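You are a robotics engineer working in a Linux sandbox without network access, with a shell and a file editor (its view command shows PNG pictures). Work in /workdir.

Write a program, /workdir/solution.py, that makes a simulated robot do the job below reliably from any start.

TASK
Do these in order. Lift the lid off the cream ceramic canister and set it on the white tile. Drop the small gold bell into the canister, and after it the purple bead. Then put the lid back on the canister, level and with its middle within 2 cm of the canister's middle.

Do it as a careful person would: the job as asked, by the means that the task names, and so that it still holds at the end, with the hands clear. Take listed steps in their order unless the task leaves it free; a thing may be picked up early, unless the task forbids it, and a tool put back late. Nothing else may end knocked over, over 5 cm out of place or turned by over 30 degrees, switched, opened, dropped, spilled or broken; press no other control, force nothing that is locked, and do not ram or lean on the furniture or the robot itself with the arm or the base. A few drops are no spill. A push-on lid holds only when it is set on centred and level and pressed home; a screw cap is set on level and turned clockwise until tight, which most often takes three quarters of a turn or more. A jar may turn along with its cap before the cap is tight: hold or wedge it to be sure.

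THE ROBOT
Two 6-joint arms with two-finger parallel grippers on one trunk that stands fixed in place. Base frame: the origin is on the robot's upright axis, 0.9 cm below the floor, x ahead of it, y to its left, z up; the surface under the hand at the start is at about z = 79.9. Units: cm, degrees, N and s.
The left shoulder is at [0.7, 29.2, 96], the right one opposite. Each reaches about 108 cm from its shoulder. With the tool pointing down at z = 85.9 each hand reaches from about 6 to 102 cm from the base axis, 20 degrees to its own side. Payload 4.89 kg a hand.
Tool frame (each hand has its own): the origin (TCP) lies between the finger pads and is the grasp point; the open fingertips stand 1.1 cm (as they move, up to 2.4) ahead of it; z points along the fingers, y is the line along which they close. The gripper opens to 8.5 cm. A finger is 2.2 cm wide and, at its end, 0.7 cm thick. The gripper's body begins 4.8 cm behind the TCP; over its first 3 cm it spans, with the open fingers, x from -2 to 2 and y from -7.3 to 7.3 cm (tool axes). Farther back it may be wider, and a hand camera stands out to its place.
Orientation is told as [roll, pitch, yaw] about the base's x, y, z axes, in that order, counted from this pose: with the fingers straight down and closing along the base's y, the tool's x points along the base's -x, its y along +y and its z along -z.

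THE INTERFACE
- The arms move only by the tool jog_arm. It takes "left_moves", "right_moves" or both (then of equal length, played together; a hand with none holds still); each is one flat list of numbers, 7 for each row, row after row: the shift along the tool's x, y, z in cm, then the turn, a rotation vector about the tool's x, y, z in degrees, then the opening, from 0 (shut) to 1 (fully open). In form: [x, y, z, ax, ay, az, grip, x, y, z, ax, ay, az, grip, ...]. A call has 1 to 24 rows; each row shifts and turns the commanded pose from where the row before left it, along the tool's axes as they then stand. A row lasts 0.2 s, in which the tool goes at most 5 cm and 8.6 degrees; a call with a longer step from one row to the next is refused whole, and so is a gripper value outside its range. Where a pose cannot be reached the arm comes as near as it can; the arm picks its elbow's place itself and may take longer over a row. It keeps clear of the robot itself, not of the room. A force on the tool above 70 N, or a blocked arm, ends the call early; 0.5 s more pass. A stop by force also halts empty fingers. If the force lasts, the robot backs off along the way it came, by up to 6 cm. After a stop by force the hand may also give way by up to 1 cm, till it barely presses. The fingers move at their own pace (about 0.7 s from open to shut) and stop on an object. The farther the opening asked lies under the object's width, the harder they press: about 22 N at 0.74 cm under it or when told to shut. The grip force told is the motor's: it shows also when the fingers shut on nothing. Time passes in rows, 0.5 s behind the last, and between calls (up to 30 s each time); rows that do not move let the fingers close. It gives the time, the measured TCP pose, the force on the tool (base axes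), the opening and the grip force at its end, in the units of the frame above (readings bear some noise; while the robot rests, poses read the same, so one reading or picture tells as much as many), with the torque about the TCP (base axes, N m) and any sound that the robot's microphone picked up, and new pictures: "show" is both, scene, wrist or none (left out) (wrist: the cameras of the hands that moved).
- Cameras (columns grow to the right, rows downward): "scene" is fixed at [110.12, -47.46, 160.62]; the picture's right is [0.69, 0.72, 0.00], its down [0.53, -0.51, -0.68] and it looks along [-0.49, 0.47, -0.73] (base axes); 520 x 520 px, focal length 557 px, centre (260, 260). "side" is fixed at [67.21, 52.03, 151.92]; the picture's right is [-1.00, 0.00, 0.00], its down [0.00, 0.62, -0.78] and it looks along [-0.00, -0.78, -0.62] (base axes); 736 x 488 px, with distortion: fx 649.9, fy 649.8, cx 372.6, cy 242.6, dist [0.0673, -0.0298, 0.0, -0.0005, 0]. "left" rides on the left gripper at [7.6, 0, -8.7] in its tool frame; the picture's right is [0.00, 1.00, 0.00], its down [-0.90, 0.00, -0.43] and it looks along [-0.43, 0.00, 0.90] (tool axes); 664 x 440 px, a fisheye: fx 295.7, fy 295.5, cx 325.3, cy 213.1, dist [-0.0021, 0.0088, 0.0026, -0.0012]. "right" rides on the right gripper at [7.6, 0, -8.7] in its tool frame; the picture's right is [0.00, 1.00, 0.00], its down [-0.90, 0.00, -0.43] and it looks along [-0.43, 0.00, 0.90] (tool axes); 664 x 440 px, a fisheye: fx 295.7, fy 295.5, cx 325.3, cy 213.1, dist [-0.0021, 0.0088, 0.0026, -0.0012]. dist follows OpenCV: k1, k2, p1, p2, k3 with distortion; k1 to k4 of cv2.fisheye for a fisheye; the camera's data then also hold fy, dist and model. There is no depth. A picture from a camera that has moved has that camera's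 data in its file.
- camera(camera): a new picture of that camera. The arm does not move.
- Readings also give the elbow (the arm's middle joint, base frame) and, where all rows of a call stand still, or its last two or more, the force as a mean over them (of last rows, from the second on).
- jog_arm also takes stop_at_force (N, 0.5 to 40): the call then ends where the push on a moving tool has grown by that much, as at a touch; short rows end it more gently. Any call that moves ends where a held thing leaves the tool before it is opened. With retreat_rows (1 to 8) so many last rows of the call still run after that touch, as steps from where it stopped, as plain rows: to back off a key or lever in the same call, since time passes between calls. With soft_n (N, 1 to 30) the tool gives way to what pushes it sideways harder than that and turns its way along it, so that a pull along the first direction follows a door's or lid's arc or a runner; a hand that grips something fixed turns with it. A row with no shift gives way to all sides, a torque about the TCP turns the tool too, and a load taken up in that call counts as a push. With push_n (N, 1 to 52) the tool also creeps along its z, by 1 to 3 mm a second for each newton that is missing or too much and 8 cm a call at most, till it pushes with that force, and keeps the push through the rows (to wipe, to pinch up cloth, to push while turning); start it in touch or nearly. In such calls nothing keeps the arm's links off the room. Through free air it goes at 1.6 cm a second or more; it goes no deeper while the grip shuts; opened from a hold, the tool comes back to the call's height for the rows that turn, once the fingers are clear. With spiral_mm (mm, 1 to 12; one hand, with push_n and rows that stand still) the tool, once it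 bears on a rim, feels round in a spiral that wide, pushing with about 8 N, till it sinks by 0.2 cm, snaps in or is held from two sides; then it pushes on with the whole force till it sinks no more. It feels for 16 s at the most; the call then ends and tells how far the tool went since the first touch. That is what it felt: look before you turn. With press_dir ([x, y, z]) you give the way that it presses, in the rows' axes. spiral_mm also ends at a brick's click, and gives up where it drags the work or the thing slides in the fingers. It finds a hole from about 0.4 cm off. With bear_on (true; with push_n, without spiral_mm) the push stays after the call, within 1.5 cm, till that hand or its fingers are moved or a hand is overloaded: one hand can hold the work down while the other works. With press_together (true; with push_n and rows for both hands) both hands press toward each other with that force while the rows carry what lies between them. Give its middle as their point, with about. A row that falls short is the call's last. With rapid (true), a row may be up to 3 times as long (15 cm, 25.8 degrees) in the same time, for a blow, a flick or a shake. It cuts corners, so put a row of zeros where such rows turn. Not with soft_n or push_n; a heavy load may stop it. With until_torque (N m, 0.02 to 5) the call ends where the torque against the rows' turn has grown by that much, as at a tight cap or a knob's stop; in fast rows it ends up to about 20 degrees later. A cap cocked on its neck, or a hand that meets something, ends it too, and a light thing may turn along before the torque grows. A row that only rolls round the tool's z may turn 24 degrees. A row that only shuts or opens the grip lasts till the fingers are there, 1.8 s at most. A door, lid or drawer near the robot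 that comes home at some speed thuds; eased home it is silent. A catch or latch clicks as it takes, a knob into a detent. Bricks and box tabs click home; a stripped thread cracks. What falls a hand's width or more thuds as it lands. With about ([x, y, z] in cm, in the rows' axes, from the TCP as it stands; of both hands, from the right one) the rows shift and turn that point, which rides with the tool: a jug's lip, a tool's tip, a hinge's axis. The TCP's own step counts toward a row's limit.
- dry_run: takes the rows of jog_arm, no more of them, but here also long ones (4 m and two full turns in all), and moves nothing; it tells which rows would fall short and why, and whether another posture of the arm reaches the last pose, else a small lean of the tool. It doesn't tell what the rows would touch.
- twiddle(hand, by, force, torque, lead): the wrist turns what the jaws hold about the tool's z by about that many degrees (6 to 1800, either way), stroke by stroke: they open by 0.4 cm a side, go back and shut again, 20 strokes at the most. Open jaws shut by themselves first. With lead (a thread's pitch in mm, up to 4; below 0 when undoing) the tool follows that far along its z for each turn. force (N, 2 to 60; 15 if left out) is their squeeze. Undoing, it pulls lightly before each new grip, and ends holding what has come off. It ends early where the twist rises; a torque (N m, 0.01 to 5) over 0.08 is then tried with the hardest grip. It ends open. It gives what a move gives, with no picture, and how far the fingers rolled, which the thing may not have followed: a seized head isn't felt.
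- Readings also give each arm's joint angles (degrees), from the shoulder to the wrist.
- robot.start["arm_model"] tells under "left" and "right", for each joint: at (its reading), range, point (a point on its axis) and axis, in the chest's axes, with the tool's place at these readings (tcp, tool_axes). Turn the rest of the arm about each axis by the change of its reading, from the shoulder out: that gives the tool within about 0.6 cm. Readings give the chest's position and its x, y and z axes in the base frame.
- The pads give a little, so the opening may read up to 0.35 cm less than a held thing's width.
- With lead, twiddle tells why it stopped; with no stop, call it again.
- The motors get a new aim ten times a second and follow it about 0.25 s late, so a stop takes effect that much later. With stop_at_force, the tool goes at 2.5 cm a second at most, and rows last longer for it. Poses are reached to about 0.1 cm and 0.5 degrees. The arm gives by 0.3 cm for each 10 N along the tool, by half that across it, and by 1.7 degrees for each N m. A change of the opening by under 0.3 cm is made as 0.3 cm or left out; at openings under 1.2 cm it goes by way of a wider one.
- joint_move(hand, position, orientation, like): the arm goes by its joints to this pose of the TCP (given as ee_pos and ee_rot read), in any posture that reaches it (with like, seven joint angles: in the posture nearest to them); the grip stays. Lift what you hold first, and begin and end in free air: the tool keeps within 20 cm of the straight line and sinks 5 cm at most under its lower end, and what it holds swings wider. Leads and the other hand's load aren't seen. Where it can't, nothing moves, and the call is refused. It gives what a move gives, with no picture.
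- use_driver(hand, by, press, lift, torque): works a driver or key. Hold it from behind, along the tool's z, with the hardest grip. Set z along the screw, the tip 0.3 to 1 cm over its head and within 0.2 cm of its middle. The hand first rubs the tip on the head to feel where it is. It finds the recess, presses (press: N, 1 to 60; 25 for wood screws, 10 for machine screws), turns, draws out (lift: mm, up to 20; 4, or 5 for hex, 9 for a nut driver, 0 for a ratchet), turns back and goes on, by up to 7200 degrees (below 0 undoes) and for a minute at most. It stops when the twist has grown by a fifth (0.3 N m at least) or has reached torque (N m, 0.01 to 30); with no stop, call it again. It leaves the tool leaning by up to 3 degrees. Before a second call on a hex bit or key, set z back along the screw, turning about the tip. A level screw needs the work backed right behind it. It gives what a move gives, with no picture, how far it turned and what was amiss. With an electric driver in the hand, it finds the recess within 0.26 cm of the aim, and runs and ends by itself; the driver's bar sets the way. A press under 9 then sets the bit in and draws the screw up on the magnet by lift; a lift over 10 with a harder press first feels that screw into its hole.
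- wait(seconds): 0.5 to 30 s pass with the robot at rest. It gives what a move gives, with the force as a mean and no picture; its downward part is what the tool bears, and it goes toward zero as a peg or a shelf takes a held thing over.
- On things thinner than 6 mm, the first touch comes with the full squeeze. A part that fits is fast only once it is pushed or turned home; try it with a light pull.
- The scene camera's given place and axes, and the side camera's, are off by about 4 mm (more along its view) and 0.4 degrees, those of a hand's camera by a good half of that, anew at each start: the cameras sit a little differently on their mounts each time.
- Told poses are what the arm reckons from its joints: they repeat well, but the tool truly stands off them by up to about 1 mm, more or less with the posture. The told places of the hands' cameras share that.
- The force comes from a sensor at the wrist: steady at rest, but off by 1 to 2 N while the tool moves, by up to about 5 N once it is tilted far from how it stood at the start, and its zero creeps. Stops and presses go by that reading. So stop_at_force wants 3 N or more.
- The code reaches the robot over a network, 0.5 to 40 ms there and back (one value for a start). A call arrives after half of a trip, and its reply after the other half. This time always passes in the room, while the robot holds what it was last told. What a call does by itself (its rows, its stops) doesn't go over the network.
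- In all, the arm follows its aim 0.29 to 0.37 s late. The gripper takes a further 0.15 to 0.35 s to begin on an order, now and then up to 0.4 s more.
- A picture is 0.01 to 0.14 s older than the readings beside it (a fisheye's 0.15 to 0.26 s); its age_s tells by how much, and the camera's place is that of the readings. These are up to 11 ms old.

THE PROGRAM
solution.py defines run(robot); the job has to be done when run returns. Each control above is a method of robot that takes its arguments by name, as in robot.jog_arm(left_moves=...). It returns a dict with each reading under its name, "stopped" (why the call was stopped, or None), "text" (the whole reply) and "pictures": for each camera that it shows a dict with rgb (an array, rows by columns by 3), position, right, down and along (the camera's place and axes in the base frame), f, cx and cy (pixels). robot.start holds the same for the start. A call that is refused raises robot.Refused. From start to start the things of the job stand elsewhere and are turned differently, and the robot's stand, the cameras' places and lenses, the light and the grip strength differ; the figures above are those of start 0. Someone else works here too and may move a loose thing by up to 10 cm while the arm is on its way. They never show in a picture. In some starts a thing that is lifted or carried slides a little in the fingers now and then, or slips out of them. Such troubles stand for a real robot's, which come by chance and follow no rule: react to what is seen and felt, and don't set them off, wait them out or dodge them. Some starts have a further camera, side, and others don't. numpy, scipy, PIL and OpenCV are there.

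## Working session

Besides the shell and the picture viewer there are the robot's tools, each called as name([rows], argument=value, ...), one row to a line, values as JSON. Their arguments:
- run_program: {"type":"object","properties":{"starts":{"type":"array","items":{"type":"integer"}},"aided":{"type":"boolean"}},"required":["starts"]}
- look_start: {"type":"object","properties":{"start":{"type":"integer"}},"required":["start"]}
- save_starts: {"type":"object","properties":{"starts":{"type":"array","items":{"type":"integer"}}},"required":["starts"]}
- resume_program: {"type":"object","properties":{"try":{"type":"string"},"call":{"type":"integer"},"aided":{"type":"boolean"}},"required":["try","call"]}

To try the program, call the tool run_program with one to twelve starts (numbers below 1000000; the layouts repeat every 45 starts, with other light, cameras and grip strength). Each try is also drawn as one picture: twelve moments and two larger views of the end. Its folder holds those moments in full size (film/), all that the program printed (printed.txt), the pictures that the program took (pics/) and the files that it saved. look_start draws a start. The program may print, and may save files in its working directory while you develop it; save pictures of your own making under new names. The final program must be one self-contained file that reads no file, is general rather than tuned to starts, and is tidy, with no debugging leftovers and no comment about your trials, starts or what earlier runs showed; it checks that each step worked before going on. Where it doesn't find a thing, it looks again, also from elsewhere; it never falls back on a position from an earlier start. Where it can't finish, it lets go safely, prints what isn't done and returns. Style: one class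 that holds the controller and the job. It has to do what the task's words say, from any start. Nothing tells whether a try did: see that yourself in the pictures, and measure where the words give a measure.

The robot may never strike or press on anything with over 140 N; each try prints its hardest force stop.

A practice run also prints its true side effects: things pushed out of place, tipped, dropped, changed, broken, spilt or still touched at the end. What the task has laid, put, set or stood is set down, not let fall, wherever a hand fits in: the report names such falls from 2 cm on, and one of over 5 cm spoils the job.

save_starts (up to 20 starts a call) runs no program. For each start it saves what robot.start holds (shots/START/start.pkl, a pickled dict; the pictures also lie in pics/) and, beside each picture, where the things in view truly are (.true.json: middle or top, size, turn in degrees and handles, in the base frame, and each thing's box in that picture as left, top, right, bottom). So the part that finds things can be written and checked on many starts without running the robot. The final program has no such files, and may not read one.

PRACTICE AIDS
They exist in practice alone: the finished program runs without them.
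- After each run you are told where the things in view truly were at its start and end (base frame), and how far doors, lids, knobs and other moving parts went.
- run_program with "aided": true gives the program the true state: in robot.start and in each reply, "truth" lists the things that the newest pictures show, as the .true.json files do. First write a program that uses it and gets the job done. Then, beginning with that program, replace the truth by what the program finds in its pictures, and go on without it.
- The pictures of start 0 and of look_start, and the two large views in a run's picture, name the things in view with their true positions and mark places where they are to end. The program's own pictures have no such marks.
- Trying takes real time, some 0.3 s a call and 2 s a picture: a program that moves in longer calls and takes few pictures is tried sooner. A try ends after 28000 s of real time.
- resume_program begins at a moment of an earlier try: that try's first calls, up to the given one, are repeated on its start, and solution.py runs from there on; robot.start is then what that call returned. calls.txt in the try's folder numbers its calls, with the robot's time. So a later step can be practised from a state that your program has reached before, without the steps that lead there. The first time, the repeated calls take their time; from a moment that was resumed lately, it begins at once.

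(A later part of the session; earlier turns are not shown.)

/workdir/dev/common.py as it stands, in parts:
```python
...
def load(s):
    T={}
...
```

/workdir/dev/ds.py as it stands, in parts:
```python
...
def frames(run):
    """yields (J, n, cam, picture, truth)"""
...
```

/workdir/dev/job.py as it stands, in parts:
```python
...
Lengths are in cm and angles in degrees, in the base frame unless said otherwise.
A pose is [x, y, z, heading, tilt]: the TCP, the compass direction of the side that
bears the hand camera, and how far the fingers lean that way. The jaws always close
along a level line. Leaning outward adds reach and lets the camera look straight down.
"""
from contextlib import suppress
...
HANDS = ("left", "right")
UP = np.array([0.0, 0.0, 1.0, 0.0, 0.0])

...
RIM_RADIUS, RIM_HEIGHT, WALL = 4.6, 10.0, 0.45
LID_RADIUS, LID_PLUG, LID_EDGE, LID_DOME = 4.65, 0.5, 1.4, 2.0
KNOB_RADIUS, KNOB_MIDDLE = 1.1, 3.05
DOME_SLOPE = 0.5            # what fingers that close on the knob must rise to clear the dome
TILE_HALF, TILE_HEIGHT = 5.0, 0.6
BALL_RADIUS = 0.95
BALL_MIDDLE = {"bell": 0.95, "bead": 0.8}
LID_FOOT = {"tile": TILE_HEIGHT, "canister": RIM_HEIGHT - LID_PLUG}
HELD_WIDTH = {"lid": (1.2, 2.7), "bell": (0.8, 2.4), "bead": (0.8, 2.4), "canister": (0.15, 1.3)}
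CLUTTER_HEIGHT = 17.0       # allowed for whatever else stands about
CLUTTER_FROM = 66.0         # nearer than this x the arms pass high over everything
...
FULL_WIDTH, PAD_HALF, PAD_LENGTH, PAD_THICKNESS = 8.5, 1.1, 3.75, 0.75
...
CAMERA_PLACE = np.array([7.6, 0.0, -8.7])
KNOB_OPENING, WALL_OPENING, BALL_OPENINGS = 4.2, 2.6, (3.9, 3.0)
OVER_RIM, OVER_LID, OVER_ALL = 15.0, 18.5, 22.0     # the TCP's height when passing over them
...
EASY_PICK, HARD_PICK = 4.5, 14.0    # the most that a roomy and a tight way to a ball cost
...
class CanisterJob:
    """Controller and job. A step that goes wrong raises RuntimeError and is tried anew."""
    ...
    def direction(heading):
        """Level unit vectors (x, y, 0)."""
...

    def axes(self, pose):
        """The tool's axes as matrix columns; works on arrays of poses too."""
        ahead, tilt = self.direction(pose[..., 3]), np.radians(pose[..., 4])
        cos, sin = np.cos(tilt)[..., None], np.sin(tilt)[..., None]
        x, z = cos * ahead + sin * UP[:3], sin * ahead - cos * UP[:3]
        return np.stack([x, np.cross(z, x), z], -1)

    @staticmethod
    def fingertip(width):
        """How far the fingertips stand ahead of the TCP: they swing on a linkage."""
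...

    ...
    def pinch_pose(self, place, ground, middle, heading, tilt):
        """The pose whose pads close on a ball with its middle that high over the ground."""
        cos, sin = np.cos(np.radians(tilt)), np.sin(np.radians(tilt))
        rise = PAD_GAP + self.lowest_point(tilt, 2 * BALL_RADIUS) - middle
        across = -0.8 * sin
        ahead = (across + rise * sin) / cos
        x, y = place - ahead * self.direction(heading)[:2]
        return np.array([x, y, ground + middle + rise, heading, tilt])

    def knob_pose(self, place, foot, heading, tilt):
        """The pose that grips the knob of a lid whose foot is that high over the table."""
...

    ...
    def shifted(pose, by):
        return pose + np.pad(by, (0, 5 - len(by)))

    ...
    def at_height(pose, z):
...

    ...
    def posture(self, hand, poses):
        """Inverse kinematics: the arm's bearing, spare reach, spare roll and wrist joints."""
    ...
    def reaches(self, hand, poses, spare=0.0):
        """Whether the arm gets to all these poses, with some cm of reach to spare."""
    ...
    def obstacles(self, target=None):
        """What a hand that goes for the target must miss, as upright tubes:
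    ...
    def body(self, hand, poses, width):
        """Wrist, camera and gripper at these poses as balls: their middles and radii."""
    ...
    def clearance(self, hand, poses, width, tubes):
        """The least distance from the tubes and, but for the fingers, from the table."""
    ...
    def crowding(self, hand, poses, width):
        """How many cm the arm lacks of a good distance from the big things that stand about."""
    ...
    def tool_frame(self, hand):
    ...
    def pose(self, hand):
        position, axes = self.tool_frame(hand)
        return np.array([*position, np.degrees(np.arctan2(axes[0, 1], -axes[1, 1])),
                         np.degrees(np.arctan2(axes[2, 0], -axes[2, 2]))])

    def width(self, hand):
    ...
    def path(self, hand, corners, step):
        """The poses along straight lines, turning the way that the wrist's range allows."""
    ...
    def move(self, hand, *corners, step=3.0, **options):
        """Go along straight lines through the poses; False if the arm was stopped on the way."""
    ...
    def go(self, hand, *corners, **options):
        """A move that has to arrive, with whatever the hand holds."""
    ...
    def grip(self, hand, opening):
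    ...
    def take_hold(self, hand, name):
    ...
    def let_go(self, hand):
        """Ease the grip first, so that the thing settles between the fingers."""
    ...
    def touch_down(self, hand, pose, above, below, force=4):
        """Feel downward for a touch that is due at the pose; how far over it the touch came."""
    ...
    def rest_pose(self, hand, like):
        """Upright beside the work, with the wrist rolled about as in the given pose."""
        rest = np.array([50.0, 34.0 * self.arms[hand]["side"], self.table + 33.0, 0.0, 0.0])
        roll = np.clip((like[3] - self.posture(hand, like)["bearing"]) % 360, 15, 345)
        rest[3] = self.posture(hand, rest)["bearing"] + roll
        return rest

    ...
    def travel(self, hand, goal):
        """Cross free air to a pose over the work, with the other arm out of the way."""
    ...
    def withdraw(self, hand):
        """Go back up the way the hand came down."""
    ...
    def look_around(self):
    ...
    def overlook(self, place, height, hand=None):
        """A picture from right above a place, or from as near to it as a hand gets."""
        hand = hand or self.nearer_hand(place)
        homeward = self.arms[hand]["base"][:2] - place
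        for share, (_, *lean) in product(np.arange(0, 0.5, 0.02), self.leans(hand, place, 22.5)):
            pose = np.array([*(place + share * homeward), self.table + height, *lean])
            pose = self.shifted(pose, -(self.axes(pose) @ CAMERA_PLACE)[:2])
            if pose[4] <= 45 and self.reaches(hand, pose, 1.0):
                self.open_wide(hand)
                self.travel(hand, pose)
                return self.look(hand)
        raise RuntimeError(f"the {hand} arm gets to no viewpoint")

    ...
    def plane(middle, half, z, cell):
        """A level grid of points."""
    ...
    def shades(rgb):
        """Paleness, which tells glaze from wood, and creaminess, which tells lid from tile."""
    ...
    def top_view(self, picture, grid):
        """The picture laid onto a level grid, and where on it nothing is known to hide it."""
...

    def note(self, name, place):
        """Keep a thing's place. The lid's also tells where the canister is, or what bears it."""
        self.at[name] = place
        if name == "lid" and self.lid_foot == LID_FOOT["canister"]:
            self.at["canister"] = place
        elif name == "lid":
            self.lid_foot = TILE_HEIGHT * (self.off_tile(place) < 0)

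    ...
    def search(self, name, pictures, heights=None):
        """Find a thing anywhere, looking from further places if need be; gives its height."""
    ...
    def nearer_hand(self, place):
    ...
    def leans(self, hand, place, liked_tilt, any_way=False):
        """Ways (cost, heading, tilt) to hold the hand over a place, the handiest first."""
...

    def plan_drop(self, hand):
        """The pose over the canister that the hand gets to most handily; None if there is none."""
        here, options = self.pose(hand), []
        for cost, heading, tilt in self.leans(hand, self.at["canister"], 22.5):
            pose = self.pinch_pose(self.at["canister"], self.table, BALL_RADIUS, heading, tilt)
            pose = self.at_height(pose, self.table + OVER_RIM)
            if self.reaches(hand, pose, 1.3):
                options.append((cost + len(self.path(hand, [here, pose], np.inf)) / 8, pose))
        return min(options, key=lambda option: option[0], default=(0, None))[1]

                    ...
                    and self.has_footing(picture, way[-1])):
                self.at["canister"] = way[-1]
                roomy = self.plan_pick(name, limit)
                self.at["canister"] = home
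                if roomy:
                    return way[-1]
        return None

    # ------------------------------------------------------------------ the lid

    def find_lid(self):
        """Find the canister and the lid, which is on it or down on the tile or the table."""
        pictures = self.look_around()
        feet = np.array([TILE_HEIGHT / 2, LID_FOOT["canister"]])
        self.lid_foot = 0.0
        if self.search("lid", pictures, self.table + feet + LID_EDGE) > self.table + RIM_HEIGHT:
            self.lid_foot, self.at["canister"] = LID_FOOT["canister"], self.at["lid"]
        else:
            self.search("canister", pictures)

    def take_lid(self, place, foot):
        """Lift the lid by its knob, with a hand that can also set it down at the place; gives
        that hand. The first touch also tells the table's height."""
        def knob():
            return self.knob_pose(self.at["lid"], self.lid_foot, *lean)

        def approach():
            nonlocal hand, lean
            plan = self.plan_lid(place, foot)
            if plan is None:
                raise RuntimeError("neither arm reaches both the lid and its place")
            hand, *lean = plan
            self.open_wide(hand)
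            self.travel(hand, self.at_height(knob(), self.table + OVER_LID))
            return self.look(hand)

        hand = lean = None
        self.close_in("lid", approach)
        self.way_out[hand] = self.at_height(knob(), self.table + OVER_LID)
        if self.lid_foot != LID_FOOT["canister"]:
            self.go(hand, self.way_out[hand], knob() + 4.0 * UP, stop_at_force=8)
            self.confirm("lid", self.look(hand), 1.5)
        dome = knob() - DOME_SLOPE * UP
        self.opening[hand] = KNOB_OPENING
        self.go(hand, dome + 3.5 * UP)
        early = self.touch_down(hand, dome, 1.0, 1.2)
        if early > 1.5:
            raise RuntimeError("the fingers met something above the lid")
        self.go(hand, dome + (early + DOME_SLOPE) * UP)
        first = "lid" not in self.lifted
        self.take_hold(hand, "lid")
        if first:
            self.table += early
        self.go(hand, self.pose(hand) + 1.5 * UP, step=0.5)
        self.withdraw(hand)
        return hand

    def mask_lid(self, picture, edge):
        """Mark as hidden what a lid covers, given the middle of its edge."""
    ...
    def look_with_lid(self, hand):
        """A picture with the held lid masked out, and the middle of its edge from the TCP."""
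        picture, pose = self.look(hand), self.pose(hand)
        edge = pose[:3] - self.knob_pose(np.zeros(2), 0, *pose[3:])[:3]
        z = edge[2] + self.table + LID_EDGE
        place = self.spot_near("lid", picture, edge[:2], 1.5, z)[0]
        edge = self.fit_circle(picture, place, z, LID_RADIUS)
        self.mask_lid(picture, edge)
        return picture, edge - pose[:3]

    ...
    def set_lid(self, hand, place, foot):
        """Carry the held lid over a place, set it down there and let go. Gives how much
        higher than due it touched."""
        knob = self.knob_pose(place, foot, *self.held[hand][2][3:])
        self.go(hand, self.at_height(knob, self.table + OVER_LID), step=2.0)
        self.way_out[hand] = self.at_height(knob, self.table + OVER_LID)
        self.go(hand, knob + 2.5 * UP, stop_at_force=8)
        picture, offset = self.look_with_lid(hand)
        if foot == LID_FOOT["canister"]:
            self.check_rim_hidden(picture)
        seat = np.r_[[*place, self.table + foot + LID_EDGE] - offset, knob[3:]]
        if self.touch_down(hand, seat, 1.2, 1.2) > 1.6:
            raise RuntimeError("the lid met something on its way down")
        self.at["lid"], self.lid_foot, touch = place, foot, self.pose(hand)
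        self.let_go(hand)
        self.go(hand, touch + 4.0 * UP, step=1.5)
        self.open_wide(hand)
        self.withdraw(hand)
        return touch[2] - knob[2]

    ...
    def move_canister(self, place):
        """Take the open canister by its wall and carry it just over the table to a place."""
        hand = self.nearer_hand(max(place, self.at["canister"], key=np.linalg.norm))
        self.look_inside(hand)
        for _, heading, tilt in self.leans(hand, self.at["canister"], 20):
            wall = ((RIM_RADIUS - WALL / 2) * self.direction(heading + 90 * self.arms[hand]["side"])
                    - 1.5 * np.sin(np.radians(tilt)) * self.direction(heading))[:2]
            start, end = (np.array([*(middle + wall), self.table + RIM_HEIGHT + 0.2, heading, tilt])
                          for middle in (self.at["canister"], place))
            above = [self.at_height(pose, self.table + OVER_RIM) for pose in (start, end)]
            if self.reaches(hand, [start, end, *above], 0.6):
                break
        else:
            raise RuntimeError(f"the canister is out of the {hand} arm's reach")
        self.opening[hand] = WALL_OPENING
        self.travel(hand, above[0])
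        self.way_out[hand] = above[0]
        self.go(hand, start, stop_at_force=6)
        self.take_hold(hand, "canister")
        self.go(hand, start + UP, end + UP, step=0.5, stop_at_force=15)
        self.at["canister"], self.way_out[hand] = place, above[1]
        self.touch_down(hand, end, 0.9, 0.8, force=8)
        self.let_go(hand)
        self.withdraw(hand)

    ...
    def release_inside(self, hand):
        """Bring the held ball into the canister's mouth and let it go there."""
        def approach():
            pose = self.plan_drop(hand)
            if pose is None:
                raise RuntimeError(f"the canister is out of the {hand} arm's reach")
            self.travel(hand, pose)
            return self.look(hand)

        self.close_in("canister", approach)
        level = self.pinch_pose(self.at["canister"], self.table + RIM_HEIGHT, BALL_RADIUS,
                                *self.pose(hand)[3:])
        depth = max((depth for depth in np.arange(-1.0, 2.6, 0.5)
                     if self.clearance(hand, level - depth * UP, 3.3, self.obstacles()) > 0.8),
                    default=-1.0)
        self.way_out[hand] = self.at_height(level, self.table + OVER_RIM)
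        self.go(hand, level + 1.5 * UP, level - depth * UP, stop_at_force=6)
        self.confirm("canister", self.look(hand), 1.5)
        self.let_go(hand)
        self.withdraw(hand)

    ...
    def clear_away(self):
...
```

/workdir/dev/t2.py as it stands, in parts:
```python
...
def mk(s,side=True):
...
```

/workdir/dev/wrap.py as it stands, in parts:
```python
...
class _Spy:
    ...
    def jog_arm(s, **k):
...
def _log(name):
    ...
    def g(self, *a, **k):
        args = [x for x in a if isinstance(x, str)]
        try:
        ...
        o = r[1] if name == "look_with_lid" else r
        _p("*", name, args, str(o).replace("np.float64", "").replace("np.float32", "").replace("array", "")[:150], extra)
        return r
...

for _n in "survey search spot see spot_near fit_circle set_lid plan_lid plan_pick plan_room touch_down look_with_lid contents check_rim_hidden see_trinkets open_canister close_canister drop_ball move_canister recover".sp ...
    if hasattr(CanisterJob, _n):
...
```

```bash
cd /workdir/dev && cat common.py; python3 - <<'E'
import json,glob
T=json.load(open(sorted(glob.glob('/workdir/shots/0/pics/*scene.true.json'))[0]))
for t in (T if isinstance(T,list) else T.get('things',T)):
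    if 'lid' in t['name']: print(t)
import pickle
d=pickle.load(open('/workdir/shots/0/start.pkl','rb'));print(d['arm_model']['left']['range'],d['arm_model']['left']['axis'],d['arm_model']['right']['axis'],d['arm_model']['left']['tool_axes'],list(d))
E
for r in ../runs/0{05,06,07,08,09,10,11}_*; do if grep -q "lid is not in the fingers" $r/printed.txt; then echo == $r; grep -n "true canister lid\|!! \(open\|close\)" $r/log.txt | grep -A1 '!!' | head -4 | cut -c1-130; fi; done; cat t2.py | head -30
```

```text
import json,glob,pickle,os,numpy as np,cv2
from mont import mont
def load(s):
    T={}
    for f in glob.glob(f'/workdir/shots/{s}/pics/*.true.json'):
        for t in json.load(open(f))['things']: T[t['name']]=t
    return pickle.load(open(f'/workdir/shots/{s}/start.pkl','rb')),T
def proj(c,P):
    P=np.asarray(P,float);d=P-np.array(c['position'])
    x=d@np.array(c['right']);y=d@np.array(c['down']);z=d@np.array(c['along'])
    if c.get('model')=='fisheye':
        r=np.hypot(x,y);th=np.arctan2(r,z);k=c['dist'];t2=th*th
        td=th*(1+t2*(k[0]+t2*(k[1]+t2*(k[2]+t2*k[3]))));a=x*td/np.maximum(r,1e-9);b=y*td/np.maximum(r,1e-9)
    else:
        z=np.maximum(z,1e-3);a=x/z;b=y/z
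        if 'dist' in c:
            k1,k2,p1,p2,k3=c['dist'];r2=np.minimum(a*a+b*b,1.5);g=1+r2*(k1+r2*(k2+r2*k3))
            a,b=a*g+2*p1*a*b+p2*(r2+2*a*a),b*g+p1*(r2+2*b*b)+2*p2*a*b
    return np.stack([c['cx']+c['f']*a,c['cy']+c.get('fy',c['f'])*b],-1)
def rect(c,o,u,v,ur,vr,ppc,grid=0):
    U,V=np.meshgrid(np.arange(ur[0],ur[1],1/ppc),np.arange(vr[0],vr[1],1/ppc))
    q=proj(c,np.array(o)+U[...,None]*np.array(u)+V[...,None]*np.array(v)).astype(np.float32)
    im=cv2.remap(np.ascontiguousarray(c['rgb'][...,::-1]),q[...,0],q[...,1],cv2.INTER_CUBIC)
    return im
def grid(im,ur,vr,ppc,step):
    o=im.copy()
    for a in range(int(np.ceil(ur[0]/step)*step),int(ur[1]),step):
        x=int((a-ur[0])*ppc);cv2.line(o,(x,0),(x,o.shape[0]),(0,255,0),1)
    for a in range(int(np.ceil(vr[0]/step)*step),int(vr[1]),step):
        x=int((a-vr[0])*ppc);cv2.line(o,(0,x),(o.shape[1],x),(0,255,0),1)
    o=cv2.addWeighted(o,.3,im,.7,0)
    for a in range(int(np.ceil(ur[0]/step)*step),int(ur[1]),step): cv2.putText(o,str(a),(int((a-ur[0])*ppc),o.shape[0]-4),0,.35,(0,0,255),1)
    for a in range(int(np.ceil(vr[0]/step)*step),int(vr[1]),step): cv2.putText(o,str(a),(0,int((a-vr[0])*ppc)),0,.35,(0,0,255),1)
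    return o
def pic(path):
    c=json.load(open(path[:-4]+'.json'));c={k:(np.array(v) if isinstance(v,list) else v) for k,v in c.items()}
    c['rgb']=np.ascontiguousarray(cv2.imread(path)[...,::-1]);return c
{'name': 'canister lid', 'centre': [91.5, -6.0, 91.3], 'size': [9.3, 9.3, 3.8], 'yaw': -5.0, 'tilt': 0, 'foot_top_z': [89.4, 93.2], 'box': [350, 345, 418, 405]}
{'name': 'sewing cabinet lid', 'centre': [78.6, -15.0, 79.0], 'handles': [[52.5, -34.2, 79.0]], 'moves': 'turns', 'axis': [-1.0, 0.1, 0.0], 'pivot': [105.7, 14.0, 77.9], 'now': -0.0, 'shut_open': [0.0, 180.0], 'box': [29, 226, 519, 520]}
[[-170.0, 170.0], [-95.0, 112.0], [0.0, 0.0], [2.0, 164.0], [-66.0, 273.0], [-170.0, 170.0], [-175.0, 175.0]] [[0.0, 0.0, -1.0], [0.3825, 0.924, 0.0], [0.0, 0.0, 0.0], [0.3825, 0.924, 0.0], [-0.3825, -0.924, 0.0], [0.924, -0.3825, 0.0002], [-0.0002, -0.0001, 1.0]] [[0.0, 0.0, 1.0], [-0.1234, 0.9924, 0.0], [0.0, 0.0, 0.0], [-0.1234, 0.9924, 0.0], [0.1234, -0.9924, 0.0], [-0.9924, -0.1234, 0.0002], [-0.0002, 0.0001, -1.0]] [[-1.0, 0.0001, -0.0002], [0.0001, 1.0, 0.0001], [0.0002, 0.0001, -1.0]] ['stopped', 'text', 'clock', 'left_ee_pos', 'left_ee_rot', 'left_contact_force', 'left_wrist_torque', 'left_width', 'left_gripper_force', 'left_joint angles', 'left_elbow', 'right_ee_pos', 'right_ee_rot', 'right_contact_force', 'right_wrist_torque', 'right_width', 'right_gripper_force', 'right_joint angles', 'right_elbow', 'chest position', 'chest axes', 'pictures', 'arm_model']
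== ../runs/005_start2
246:!! close_canister [] the lid is not in the fingers
290:        true canister lid [81.5, 12.0, 94.8] yaw 57.0 tilt 1
== ../runs/006_start15
60:!! open_canister [] the lid is not in the fingers
66:        true canister lid [88.3, 1.6, 90.9] yaw 2.0 tilt 0
== ../runs/006_start58
59:!! open_canister [] the lid is not in the fingers
66:        true canister lid [87.2, 5.1, 91.1] yaw -178.0 tilt 0
== ../runs/006_start59
57:!! open_canister [] the lid is not in the fingers
64:        true canister lid [89.8, 10.4, 90.5] yaw -89.0 tilt 0
== ../runs/008_start91
57:!! open_canister [] the lid is not in the fingers
95:        true canister lid [94.8, -18.5, 84.7] yaw 69.0 tilt 0
== ../runs/008_start97
211:!! close_canister [] the lid is not in the fingers
218:        true canister lid [94.5, -4.7, 81.8] yaw -78.0 tilt 0
== ../runs/009_start102
369:!! close_canister [] the lid is not in the fingers
376:        true canister lid [86.1, -7.8, 81.3] yaw -132.0 tilt 0
== ../runs/010_start137
61:!! open_canister [] the lid is not in the fingers
67:        true canister lid [87.0, 15.2, 90.8] yaw 68.0 tilt 0
== ../runs/010_start138
61:!! open_canister [] the lid is not in the fingers
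67:        true canister lid [94.5, -0.8, 81.5] yaw -68.0 tilt 143
121:!! open_canister [] the lid is never where it seemed to be
177:!! open_canister [] the lid is never where it seemed to be
== ../runs/010_start139
61:!! open_canister [] the lid is not in the fingers
67:        true canister lid [95.4, -10.1, 80.6] yaw -165.0 tilt 150
122:!! open_canister [] the lid is never where it seemed to be
174:!! open_canister [] the lid is never where it seemed to be
== ../runs/010_start143
235:!! close_canister [] the lid is not in the fingers
241:        true canister lid [94.7, -10.6, 81.4] yaw 45.0 tilt 7
== ../runs/010_start144
60:!! open_canister [] the lid is not in the fingers
97:!! open_canister [] the lid is not in the fingers
104:        true canister lid [86.5, 9.5, 89.4] yaw 87.0 tilt 0
--
== ../runs/010_start145
229:!! close_canister [] the lid is not in the fingers
235:        true canister lid [94.1, -5.2, 91.8] yaw -134.0 tilt 0
== ../runs/011_start102
55:!! open_canister [] the lid is not in the fingers
92:        true canister lid [85.8, -7.3, 83.8] yaw -132.0 tilt 0
--
250:!! close_canister [] the lid is not in the fingers
== ../runs/011_start147
217:!! close_canister [] the lid is not in the fingers
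223:        true canister lid [86.1, -7.4, 81.8] yaw -131.0 tilt 0
== ../runs/011_start151
55:!! open_canister [] the lid is not in the fingers
62:        true canister lid [85.9, -5.2, 91.0] yaw -54.0 tilt 0
90:!! open_canister [] the lid is not in the fingers
127:        true canister lid [86.5, -21.0, 84.6] yaw -56.0 tilt 1
== ../runs/011_start154
239:!! close_canister [] the lid is not in the fingers
246:        true canister lid [86.6, -12.8, 81.0] yaw -134.0 tilt 0
--
310:!! close_canister [] the lid has not sunk into the rim
from common import *
import job,time,types,sys
np.set_printoptions(precision=1,suppress=True)
def mk(s,side=True):
    d,T=load(s)
    if not side: del d['pictures']['side']
    J=job.CanisterJob(types.SimpleNamespace(start=d));J.table=T['canister']['foot_top_z'][0]
    for n,k in(('bell','jingle bell'),('bead','wooden bead'),('lid','canister'),('canister','canister'),('tile','fern tile')): J.at[n]=np.array(T[k]['centre'][:2])
    J.P=[J.prepare(*i) for i in d['pictures'].items()];J.see_clutter(J.P)
    J.tile_yaw=T['fern tile']['yaw'];return J
if __name__=='__main__':
  ims=[]
  for s in range(20):
    J=mk(s,s%2==0);t=time.time();h,a,b=J.plan_lid(J.at['tile'],.6)[:3];o='%d lid %s %.0f %.0f'%(s,h,a,b)
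    J.at['lid']=J.at['tile'];J.lid_foot=.6
    for n in('bell','bead'):
        if J.plan_pick(n,J.hands_for(n),job.EASY_PICK+1) is None:
            p=J.plan_room(n);o+=' ROOM %s'%(p if p is None else p-J.at['canister'])
            if p is not None: J.at['canister']=p
        h,w,a,b=J.plan_pick(n,J.hands_for(n));o+=' | %s %s w%.1f %s gap %.1f cr %.1f'%(n,h,w,a[3:],J.clearance(h,np.linspace(a,b,20),w,J.obstacles(n)),J.crowding(h,a,w))
    print(o,'%.1fs'%(time.time()-t))
    im=cv2.resize(np.dstack([np.clip(J.clutter*200,0,200).astype(np.uint8)]*3),None,fx=3,fy=3,interpolation=cv2.INTER_NEAREST)
    for n,r in(('canister',14),('tile',15),('bell',3),('bead',3)): c=J.at[n];cv2.circle(im,(int((c[1]+55)*3),int((c[0]-45)*3)),r,(0,120,0),1)
    ims.append(im)
  cv2.imwrite('m1.png',mont(ims,5,list(range(20))))
```

```bash
cd /workdir/dev && cat > t9.py <<'E'
from ds import *
import time,sys
from itertools import product
np.set_printoptions(precision=2,suppress=True,linewidth=200)
def ev(self,pictures,places,lie,margin):
    axes=self.axes(np.r_[0,0,lie,0])
    middles=np.c_[places,np.full(len(places),self.table+lie[0])][:,None]
    spokes=self.direction(np.arange(0,360,15))@axes.T
    total=0
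    for picture in pictures:
        sight=middles-picture['position']
        far=-np.sign((sight*spokes).sum(-1,keepdims=True)*(sight@axes[:,2:]))
        outline=4.65*spokes+far*.45*axes[:,2]
        (inner,c1),(outer,c2)=(self.top_view(picture,middles+s*outline) for s in(1-margin,1+margin))
        step=self.shades(inner-outer)[1]
        total+=np.maximum((np.tanh(step/40)*c1*c2).mean(1),0)**3
    return total
def fit(J,P):
    G=J.plane(job.AREA_MIDDLE,job.AREA_HALF,0,1.0)[...,:2].reshape(-1,2)
    G=G[np.linalg.norm(G-J.at['canister'],axis=1)>7]
    R=[]
    for lie in [(1.25,0,0)]+[(3.1,h,33) for h in range(0,360,30)]:
        e=ev(J,P,G,lie,.16);R.append([e.max(),*G[e.argmax()],*lie])
    return np.array(R)
if __name__=='__main__':
  for run,lo,hi in (('010_start138',25,60),('010_start139',25,60),('010_start143',135,165),('008_start97',125,165),('011_start154',135,165)):
    F=[(J,n,c,p,T) for J,n,c,p,T in frames('/workdir/runs/'+run)]
    k=[i for i,f in enumerate(F) if f[2]=='scene' and f[1]>lo][0]
    F=F[k:k+6];J=F[-1][0];T=F[-1][4];J.at['canister']=T['canister'][:2]
    t=time.time();R=fit(J,[f[3] for f in F]);print(run,[f[1:3] for f in F],T['lid'],time.time()-t);print(R[np.argsort(-R[:,0])[:4]],R[0])
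E
python3 t9.py
```

```text
010_start138 [(27, 'scene'), (29, 'right'), (31, 'left'), (32, 'side'), (35, 'left'), (40, 'right')] [ 94.5  -0.8  81.5 -68.  143. ] 4.264942646026611
[[  1.05  94.     0.     3.1  330.    33.  ]
 [  0.93  94.     0.     3.1  300.    33.  ]
 [  0.61  94.     0.     3.1    0.    33.  ]
 [  0.52  95.    -1.     3.1  270.    33.  ]] [  0.37  64.   -33.     1.25   0.     0.  ]
010_start139 [(27, 'scene'), (29, 'right'), (31, 'left'), (32, 'side'), (36, 'right'), (39, 'right')] [  95.4  -10.1   80.6 -165.   150. ] 3.133624315261841
[[  0.8   84.   -47.     1.25   0.     0.  ]
 [  0.64  95.   -11.     3.1   90.    33.  ]
 [  0.48  95.    -9.     3.1  300.    33.  ]
 [  0.47  96.   -11.     3.1  120.    33.  ]] [  0.8   84.   -47.     1.25   0.     0.  ]
010_start143 [(144, 'scene'), (146, 'right'), (148, 'left'), (149, 'side'), (152, 'right'), (155, 'right')] [ 94.7 -10.6  81.4  45.    7. ] 3.2650232315063477
[[  1.27  95.   -11.     1.25   0.     0.  ]
 [  1.12  95.   -11.     3.1  120.    33.  ]
 [  1.04  95.   -11.     3.1   90.    33.  ]
 [  1.03  95.   -11.     3.1  240.    33.  ]] [  1.27  95.   -11.     1.25   0.     0.  ]Traceback (most recent call last):
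  File "/workdir/dev/t9.py", line 28, in <module>
    k=[i for i,f in enumerate(F) if f[2]=='scene' and f[1]>lo][0]
      ~~~~~~~~~~~~~~~~~~~~~~~~~~~~~~~~~~~~~~~~~~~~~~~~~~~~~~~~^^^
IndexError: list index out of range
```

```bash
cd /workdir/dev && python3 - <<'E'
s=open('job_v4.py').read()
def rep(a,b,n=1):
    global s
    assert s.count(a)==n,(a,s.count(a))
    s=s.replace(a,b)
rep('''A pose is [x, y, z, heading, tilt]: the TCP, the compass direction of the side that
bears the hand camera, and how far the fingers lean that way. The jaws always close
along a level line. Leaning outward adds reach and lets the camera look straight down.
''','''A pose is [x, y, z, heading, tilt, bank]: the TCP, the compass direction of the side that
bears the hand camera, how far the fingers lean that way, and how far sideways. Without
bank the jaws close along a level line. Leaning outward adds reach and lets the camera
look straight down.
''')
rep('UP = np.array([0.0, 0.0, 1.0, 0.0, 0.0])','UP = np.array([0.0, 0.0, 1.0, 0.0, 0.0, 0.0])')
rep('''HELD_WIDTH = {"lid": (1.2, 2.7), "bell": (0.8, 2.4), "bead": (0.8, 2.4), "canister": (0.15, 1.3)}
''','''HELD_WIDTH = {"lid": (1.2, 2.7), "lid's edge": (0.6, 3.2), "canister": (0.15, 1.3),
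              "bell": (0.8, 2.4), "bead": (0.8, 2.4)}
''')
rep('''TILE_HALF, TILE_HEIGHT = 5.0, 0.6
''','''OVERTURNED_SLOPE = 32.0     # of a lid that lies upside down, on its knob and its edge
TILE_HALF, TILE_HEIGHT = 5.0, 0.6
''')
rep('KNOB_OPENING, WALL_OPENING, BALL_OPENINGS = 4.2, 2.6, (3.9, 3.0)','KNOB_OPENING, EDGE_OPENING, WALL_OPENING, BALL_OPENINGS = 4.2, 4.6, 2.6, (3.9, 3.0)')
rep('''        return np.stack([x, np.cross(z, x), z], -1)
''','''        bank = np.radians(pose[..., 5:])
        z = np.cos(bank) * z + np.sin(bank) * np.cross(z, x)
        return np.stack([x, np.cross(z, x), z], -1)

    @staticmethod
    def pose_of(position, axes):
        x, y, z = axes.T
        angles = np.arctan2(x[1], x[0]), np.arcsin(x[2]), np.arctan2(y[2], -z[2])
        return np.r_[position, np.degrees(angles)]
''')
rep('ground + middle + rise, heading, tilt])','ground + middle + rise, heading, tilt, 0])')
rep('(0, 5 - len(by))','(0, len(UP) - len(by))')
rep('''        position, axes = self.tool_frame(hand)
        return np.array([*position, np.degrees(np.arctan2(axes[0, 1], -axes[1, 1])),
                         np.degrees(np.arctan2(axes[2, 0], -axes[2, 2]))])
''','''        return self.pose_of(*self.tool_frame(hand))
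''')
rep('self.table + 33.0, 0.0, 0.0])','self.table + 33.0, 0, 0, 0])')
rep('self.table + height, *lean])','self.table + height, *lean, 0])')
rep('0, *pose[3:])[:3]','0, *pose[3:5])[:3]')
rep('self.held[hand][2][3:]','self.held[hand][2][3:5]',2)
rep('*self.pose(hand)[3:])','*self.pose(hand)[3:5])')
rep('''            start, end = (np.array([*(middle + wall), self.table + RIM_HEIGHT + 0.2, heading, tilt])
''','''            start, end = (np.r_[middle + wall, self.table + RIM_HEIGHT + 0.2, heading, tilt, 0]
''')
rep('''    def note(self, name, place):
''','''    def fit_fallen_lid(self, pictures, grid, headings, slopes, margin):
        """Of these places on the table and ways to lie there, the one whose outline shows best,
        as a pose: the middle of the lid's edge, the heading of its high side and its slope."""
        places = grid[np.linalg.norm(grid[..., :2] - self.at["canister"], axis=-1) > 7.0]
        best, most = None, -np.inf
        for heading, slope in [(0, 0), *product(headings, slopes)]:
            rise = max(LID_EDGE, LID_PLUG + LID_RADIUS * np.sin(np.radians(slope)))
            lies = np.pad(places, ((0, 0), (0, 3))) + [0, 0, rise, heading, slope, 0]
            middles, axes = lies[:, None, :3], self.axes(lies[0])
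            spokes, total = self.direction(np.arange(0, 360, 15)) @ axes.T, 0
            for picture in pictures:
                sight = middles - picture["position"]
                face = -np.sign((sight * spokes).sum(-1, keepdims=True) * (sight @ axes[:, 2:]))
                outline = LID_RADIUS * spokes + face * axes[:, 2] * (LID_EDGE - LID_PLUG) / 2
                inside, _ = self.top_view(picture, middles + (1 - margin) * outline)
                outside, clear = self.top_view(picture, middles + (1 + margin) * outline)
                creamier = np.tanh(self.shades(inside - outside)[1] / 40) * clear
                total += np.maximum(creamier.mean(1), 0) ** 3
            if total.max() > most:
                best, most = lies[total.argmax()], total.max()
        return best, most

    def note(self, name, place):
''')
rep('''    def plan_drop(self, hand):
''','''    def plan_turn_over(self, lie):
        """The best (hand, poses) that take a lid lying thus by its high edge, or None. The poses
        are in free air, before the edge and at the pinch; then the same, rolled half round."""
        uphill, _, under = self.axes(lie).T
        best, least = None, np.inf
        for hand, swing, lean in product(HANDS, range(-70, 71, 10), range(35, 61, 5)):
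            z = self.axes(np.array([0, 0, 0, lie[3] + swing, -lean, 0]))[:, 2]
            misfit = z @ under
            y, inward = np.array([under - misfit * z, z - misfit * under]) / np.sqrt(1 - misfit ** 2)
            pinch = lie[:3] + (LID_RADIUS - 1.2) * uphill - (self.fingertip(LID_EDGE) - 1.0) * z
            before = pinch - 6.0 * inward
            way = [*before[:2], self.table + OVER_ALL], before, pinch
            poses = np.array([[self.pose_of(position, np.c_[np.cross(side, z), side, z])
                               for position in way] for side in (y, -y)])
            if abs(misfit) > 0.4 or not self.reaches(hand, poses, 1.0):
                continue
            passed = np.vstack([self.path(hand, corners, 2.0) for corners in poses])
            points, radii = self.body(hand, passed, EDGE_OPENING)
            gap = min(self.clearance(hand, passed, EDGE_OPENING, self.obstacles("lid")),
                      (points[..., 2] - radii).min() - self.table - TILE_HEIGHT)
            cost = (abs(swing) / 30 + 12 * misfit ** 2 + 6 * max(0, 1.0 - gap) ** 2
                    + self.crowding(hand, passed, EDGE_OPENING))
            if gap > 0.1 and cost < min(least, HARD_PICK):
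                best, least = (hand, poses), cost
        return best

    def plan_drop(self, hand):
''')
rep('''        else:
            self.search("canister", pictures)

''','''            return
        self.search("canister", pictures)
        lie = self.lid_lie(pictures)
        if lie is not None:
            self.turn_lid_over(lie)
            raise RuntimeError("the lid lay upside down")

    def lid_lie(self, pictures):
        """The pose of the lid if it has fallen upside down beside the canister, else None."""
        grid = self.plane(self.at["canister"], 27.0, self.table, 1.0)
        for aside in (0, 7, -7):
            lie, _ = self.fit_fallen_lid(pictures, grid, range(0, 360, 45), [OVERTURNED_SLOPE], 0.16)
            pictures = [*pictures, self.overlook(lie[:2] + (0, aside), OVER_LID)]
        grid = self.plane(lie[:2], 2.0, self.table, 0.2)
        slopes = [7, OVERTURNED_SLOPE - 7, OVERTURNED_SLOPE - 2, OVERTURNED_SLOPE + 5]
        lie, evidence = self.fit_fallen_lid(pictures, grid, range(0, 360, 10), slopes, 0.04)
        return lie if lie[4] > slopes[0] and evidence > 0.5 else None

    def turn_lid_over(self, lie):
        """Take an overturned lid by its high edge, roll it half round and lay it down again."""
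        self.at["lid"], plan = lie[:2], self.plan_turn_over(lie)
        if plan is None:
            raise RuntimeError("the lid lies upside down, and no hand gets at its edge")
        hand, ((free, before, pinch), (rolled, _, laid)) = plan
        self.opening[hand] = EDGE_OPENING
        self.travel(hand, free)
        self.way_out[hand] = free
        self.go(hand, before, pinch, stop_at_force=8)
        self.take_hold(hand, "lid's edge")
        self.go(hand, pinch + 3.0 * UP, step=1.0)
        self.withdraw(hand)
        way = np.sign(np.sin(np.radians(free[3] - self.posture(hand, free)["bearing"])))
        self.reading = self.robot.jog_arm(**{hand + "_moves": [0, 0, 0, 0, 0, -10 * way, 0] * 18})
        self.go(hand, rolled)
        self.way_out[hand] = rolled
        self.held[hand] = "lid's edge", laid, rolled
        self.go(hand, laid + 6.0 * UP, step=2.0)
        self.touch_down(hand, laid, 4.0, 1.0)
        self.let_go(hand)
        self.grip(hand, EDGE_OPENING)
        self.go(hand, self.shifted(laid, (before - pinch)[:2]), step=0.5, stop_at_force=8)
        self.withdraw(hand)

''')
open('job.py','w').write(s)
w=open('wrap.py').read()
w=w.replace('"survey search','"fit_fallen_lid lid_lie plan_turn_over turn_lid_over survey search').replace('[:150], extra','[:(400 if name == "plan_turn_over" else 150)], extra')
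open('wrap.py','w').write(w)
E
cat > t10.py <<'E'
import os;os.environ['OMP_NUM_THREADS']='1';os.environ['OPENBLAS_NUM_THREADS']='1'
from t2 import *
from multiprocessing import Pool
def f(s):
    J=mk(s);J.lid_foot=0;c=J.at['canister'];w=J.at['tile']-c;p=c+15*w/np.linalg.norm(w);o='%2d %s '%(s,p);t=time.time()
    for h in range(0,360,30):
        lie=np.r_[p,J.table+2.9,h,30,0];q=J.plan_turn_over(lie)
        if q is None: o+='     --    '
        else:
            z=J.axes(q[1][0,2])[:,2];o+=' %s%4.0f/%2.0f  '%(q[0][0],(np.degrees(np.arctan2(z[1],z[0]))-h)%360-180,np.degrees(np.arccos(-z[2])))
    return o+' %.0fs'%((time.time()-t)/12)
if __name__=='__main__':
  with Pool(2) as P: print('\n'.join(P.map(f,range(12),1)))
E
python3 t10.py
```

```text
 0 [ 86.7 -20.2]      --         --     l  70/60   l  40/45   l  10/45   l  -0/50   l   0/50   r   0/50   r  -0/50   r -40/50   r -70/60   r -60/50   0s
 1 [ 94.5 -19.4]      --         --         --     l  60/50   l  30/45   l  10/50   r   0/50   r   0/50   r -40/55   r -70/60   r -70/55       --     0s
 2 [86.8  2.5]      --         --         --     l  60/50   l  30/50   l  10/50   l   0/50   l   0/50   r  -0/50   r -10/45   r -50/50   r -60/50   0s
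 3 [92.6 -1.4]      --         --         --         --     l  50/50   l  20/50   l   0/50   l   0/50   r  -0/50   r -40/50   r -70/60       --     0s
 4 [ 96.3 -10.1]      --         --         --         --     r  40/45   l  20/50   l   0/50   r   0/50   r -30/55   r -70/60   r -60/55   r -70/60   0s
 5 [ 87.5 -26.8]      --         --         --     l  40/45   l  10/45   l  -0/50   r   0/50   r   0/50   r -10/50   r -40/50   r -30/40   r -60/50   0s
 6 [89.6  3.9]      --         --         --     l  70/55   l  40/50   l  10/50   l   0/50   l   0/50   r  -0/50   r -10/50   r -50/55   r -60/55   0s
 7 [94.6 -4.7]      --         --         --     l  40/45   l  20/50   l  -0/50   l   0/50   r   0/50   r -10/55   r -50/55   r -70/60   r -70/55   0s
 8 [ 92.1 -16.1]      --         --         --     l  40/45   l  20/50   l  -0/50   l   0/50   r   0/50   r -30/50   r -60/60   r -40/50   r -70/55   0s
 9 [87.4 -5.7]      --         --         --     l  70/55   l  20/40   l  10/50   l   0/50   l   0/50   r  -0/50   r -20/50   r -30/50   r -60/50   0s
10 [ 92.3 -16.1]      --         --         --     l  40/45   l  20/50   l  -0/50   l   0/50   r   0/50   r -10/50   r -50/55   r -70/60   r -70/55   0s
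11 [92.3 -1. ]      --         --         --     l  50/50   l  20/50   l  -0/50   l   0/50   l   0/50   r  -0/50   r -30/50   r -60/55       --     0s
```

```bash
cd /workdir/dev && python3 - <<'E'
s=open('job.py').read()
def rep(a,b,n=1):
    global s
    assert s.count(a)==n,(a,s.count(a))
    s=s.replace(a,b)
a=s.index('    def find_lid(self):');b=s.index('    def take_lid(self')
s=s[:a]+'''    def find_lid(self):
        """Find the canister and the lid, which is on it or down on the tile or the table."""
        self.right_lid()
        pictures = self.look_around()
        feet = np.array([TILE_HEIGHT / 2, LID_FOOT["canister"]])
        self.lid_foot = 0.0
        if self.search("lid", pictures, self.table + feet + LID_EDGE) > self.table + RIM_HEIGHT:
            self.lid_foot, self.at["canister"] = LID_FOOT["canister"], self.at["lid"]
        else:
            self.search("canister", pictures)

'''+s[b:]
rep('''    # ------------------------------------------------------------------ the lid
''','''    # ------------------------------------------------------------------ an overturned lid

    def find_overturned_lid(self):
        """The pose of the lid if it has fallen upside down beside the canister, else None."""
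        between = (2 * self.at["canister"] + self.at["tile"]) / 3
        pictures = [*self.look_around(), self.overlook(between, OVER_ALL)]
        grid = self.plane(self.at["canister"], 27.0, self.table, 1.0)
        lie, evidence = self.fit_fallen_lid(pictures, grid, 30, OVERTURNED_SLOPES[:1], 0.16)
        if evidence < 0.25:
            return None
        pictures = [self.overlook(lie[:2] + aside, OVER_LID, self.nearer_hand(lie[:2]))
                    for aside in ((0, 6), (0, -6), (-8, 0))]
        grid = self.plane(lie[:2], 2.0, self.table, 0.2)
        lie, evidence = self.fit_fallen_lid(pictures, grid, 10, [7.0, *OVERTURNED_SLOPES], 0.05)
        return lie if lie[4] in OVERTURNED_SLOPES and evidence > 0.5 else None

    def rock_lid(self, lie):
        """Rock the lid over its knob with the fingertips, till its high edge faces the arm."""
        hand = self.nearer_hand(lie[:2])
        _, heading, tilt = self.leans(hand, lie[:2], 30)[0]
        upright, lean = np.array([[0, 0, 0, heading, -lie[4], 0], [0, 0, 0, heading, tilt, 0]])
        under = np.linspace(self.axes(lie)[:, 2], self.axes(upright)[:, 2], 5)
        knob = lie[:3] + (KNOB_MIDDLE - (LID_PLUG + LID_EDGE) / 2) * under[0]
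        knob = knob - KNOB_RADIUS * (under - under[0]) * [1, 1, 0]
        outward = np.cross(self.axes(lean)[:, 1], under)
        corner = self.axes(lean) @ [-PAD_HALF, 0, self.fingertip(0)]
        poses = [self.shifted(lean, point - corner)
                 for point in knob - KNOB_MIDDLE * under + 2.6 * outward]
        free = [self.at_height(pose, self.table + OVER_LID) for pose in (poses[0], poses[-1])]
        if self.clearance(hand, [*poses, *free], 0, self.obstacles("lid")) < 0.5:
            raise RuntimeError("the lid lies upside down, too near the canister")
        self.grip(hand, 0.0)
        self.travel(hand, free[0])
        self.way_out[hand] = free[1]
        self.go(hand, poses[0] + 1.5 * UP, stop_at_force=8)
        self.move(hand, *poses, step=0.3, stop_at_force=5)
        self.go(hand, self.pose(hand) + 4.0 * UP, step=1.0)
        self.withdraw(hand)

    def turn_lid_over(self, hand, poses):
        """Take the lid by its high edge, roll it half round and let it down off one finger."""
        (free, before, pinch), (rolled, _, laid) = poses
        self.opening[hand] = EDGE_OPENING
        self.travel(hand, free)
        self.way_out[hand] = free
        self.go(hand, before, pinch, stop_at_force=8)
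        self.take_hold(hand, "lid's edge")
        self.go(hand, pinch + 3.0 * UP, step=1.0)
        self.withdraw(hand)
        way = -np.sign(np.sin(np.radians(free[3] - self.posture(hand, free)["bearing"])))
        self.reading = self.robot.jog_arm(**{hand + "_moves": [0, 0, 0, 0, 0, 7.5 * way, 0] * 24})
        self.go(hand, rolled)
        self.way_out[hand], self.held[hand] = rolled, ("lid's edge", laid, rolled)
        self.go(hand, laid + 6.0 * UP, step=2.0)
        self.touch_down(hand, laid, 4.0, 1.0)
        self.let_go(hand)
        self.grip(hand, EDGE_OPENING)
        self.go(hand, self.shifted(laid, (before - pinch)[:2]), step=0.5, stop_at_force=8)
        self.withdraw(hand)

    def right_lid(self):
        """See that the lid doesn't lie upside down."""
        for _ in range(4):
            lie = self.find_overturned_lid()
            if lie is None:
                return self.clear_away()
            plan = self.plan_turn_over(lie)
            if plan is None:
                self.rock_lid(lie)
            else:
                self.turn_lid_over(*plan)
            self.clear_away()
        raise RuntimeError("the lid stays upside down")

    # ------------------------------------------------------------------ the lid
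''')
rep('OVERTURNED_SLOPE = 32.0     # of a lid that lies upside down, on its knob and its edge','OVERTURNED_SLOPES = (30.0, 24.0, 37.0)  # upside down: on the table, edge on the tile, knob on it')
rep('def fit_fallen_lid(self, pictures, grid, headings, slopes, margin):','def fit_fallen_lid(self, pictures, grid, turn_step, slopes, margin):')
rep('*product(headings, slopes)]','*product(range(0, 360, turn_step), slopes)]')
rep('range(-70, 71, 10), range(35, 61, 5)','range(-40, 41, 10), range(35, 61, 5)')
open('job.py','w').write(s)
w=open('wrap.py').read()
w=w.replace('lid_lie','find_overturned_lid rock_lid')
open('wrap.py','w').write(w)
E
cat > fault2.py <<'E'


_run1 = run
_TURNS = {(91.5, -6.0): (0, 0), (94.0, -4.4): (0, -70), (86.8, 17.4): (1, 0), (86.8, 12.4): (0, 0), (91.6, 4.1): (0, 0), (94.7, -1.3): (1, -30), (86.2, 9.3): (0, 30), (95.0, -1.4): (1, 0)}


def run(robot):
    c = [t["centre"] for t in robot.start["truth"] if t["name"] == "canister"][0]
    a, turn = next((v for k, v in _TURNS.items() if np.linalg.norm(np.subtract(k, c[:2])) < 0.3), (0, 0))
    b = 8.0 if abs(c[1] - 4.1) < 0.3 else 5.5
    calls, real = [], CanisterJob.set_lid

    def set_lid(self, hand, place, foot):
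        calls.append(1)
        if len(calls) == a + 1:
            way = self.at["tile"] - self.at["canister"]
            way = self.direction(np.degrees(np.arctan2(way[1], way[0])) + turn)[:2]
            knob = self.knob_pose(self.at["canister"] + b * way, foot, *self.held[hand][2][3:5])
            self.go(hand, self.at_height(knob, self.table + OVER_LID), step=2.0)
            self.grip(hand, 3.0)
            self.grip(hand, 0.0)
        return real(self, hand, place, foot)
    CanisterJob.set_lid = set_lid
    print("test harness lets the lid go:", a, turn, b)
    _run1(robot)
E
python3 t10.py | head -5; cd .. && cat dev/job.py dev/wrap.py dev/fault2.py > solution.py
```

```text
 0 [ 86.7 -20.2]      --         --         --     l  40/45   l  10/45   l  -0/50   l   0/50   r   0/50   r  -0/50   r -40/50   r -40/50       --     0s
 1 [ 94.5 -19.4]      --         --         --         --     l  30/45   l  10/50   r   0/50   r   0/50   r -40/55   r -30/45   r -40/50       --     0s
 2 [86.8  2.5]      --         --         --         --     l  30/50   l  10/50   l   0/50   l   0/50   r  -0/50   r -10/45   r -20/60       --     0s
 3 [92.6 -1.4]      --         --         --         --     r  40/45   l  20/50   l   0/50   l   0/50   r  -0/50   r -40/50   r -30/60       --     0s
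 4 [ 96.3 -10.1]      --         --         --         --     r  40/45   l  20/50   l   0/50   r   0/50   r -30/55   r -20/40       --         --     0s
```

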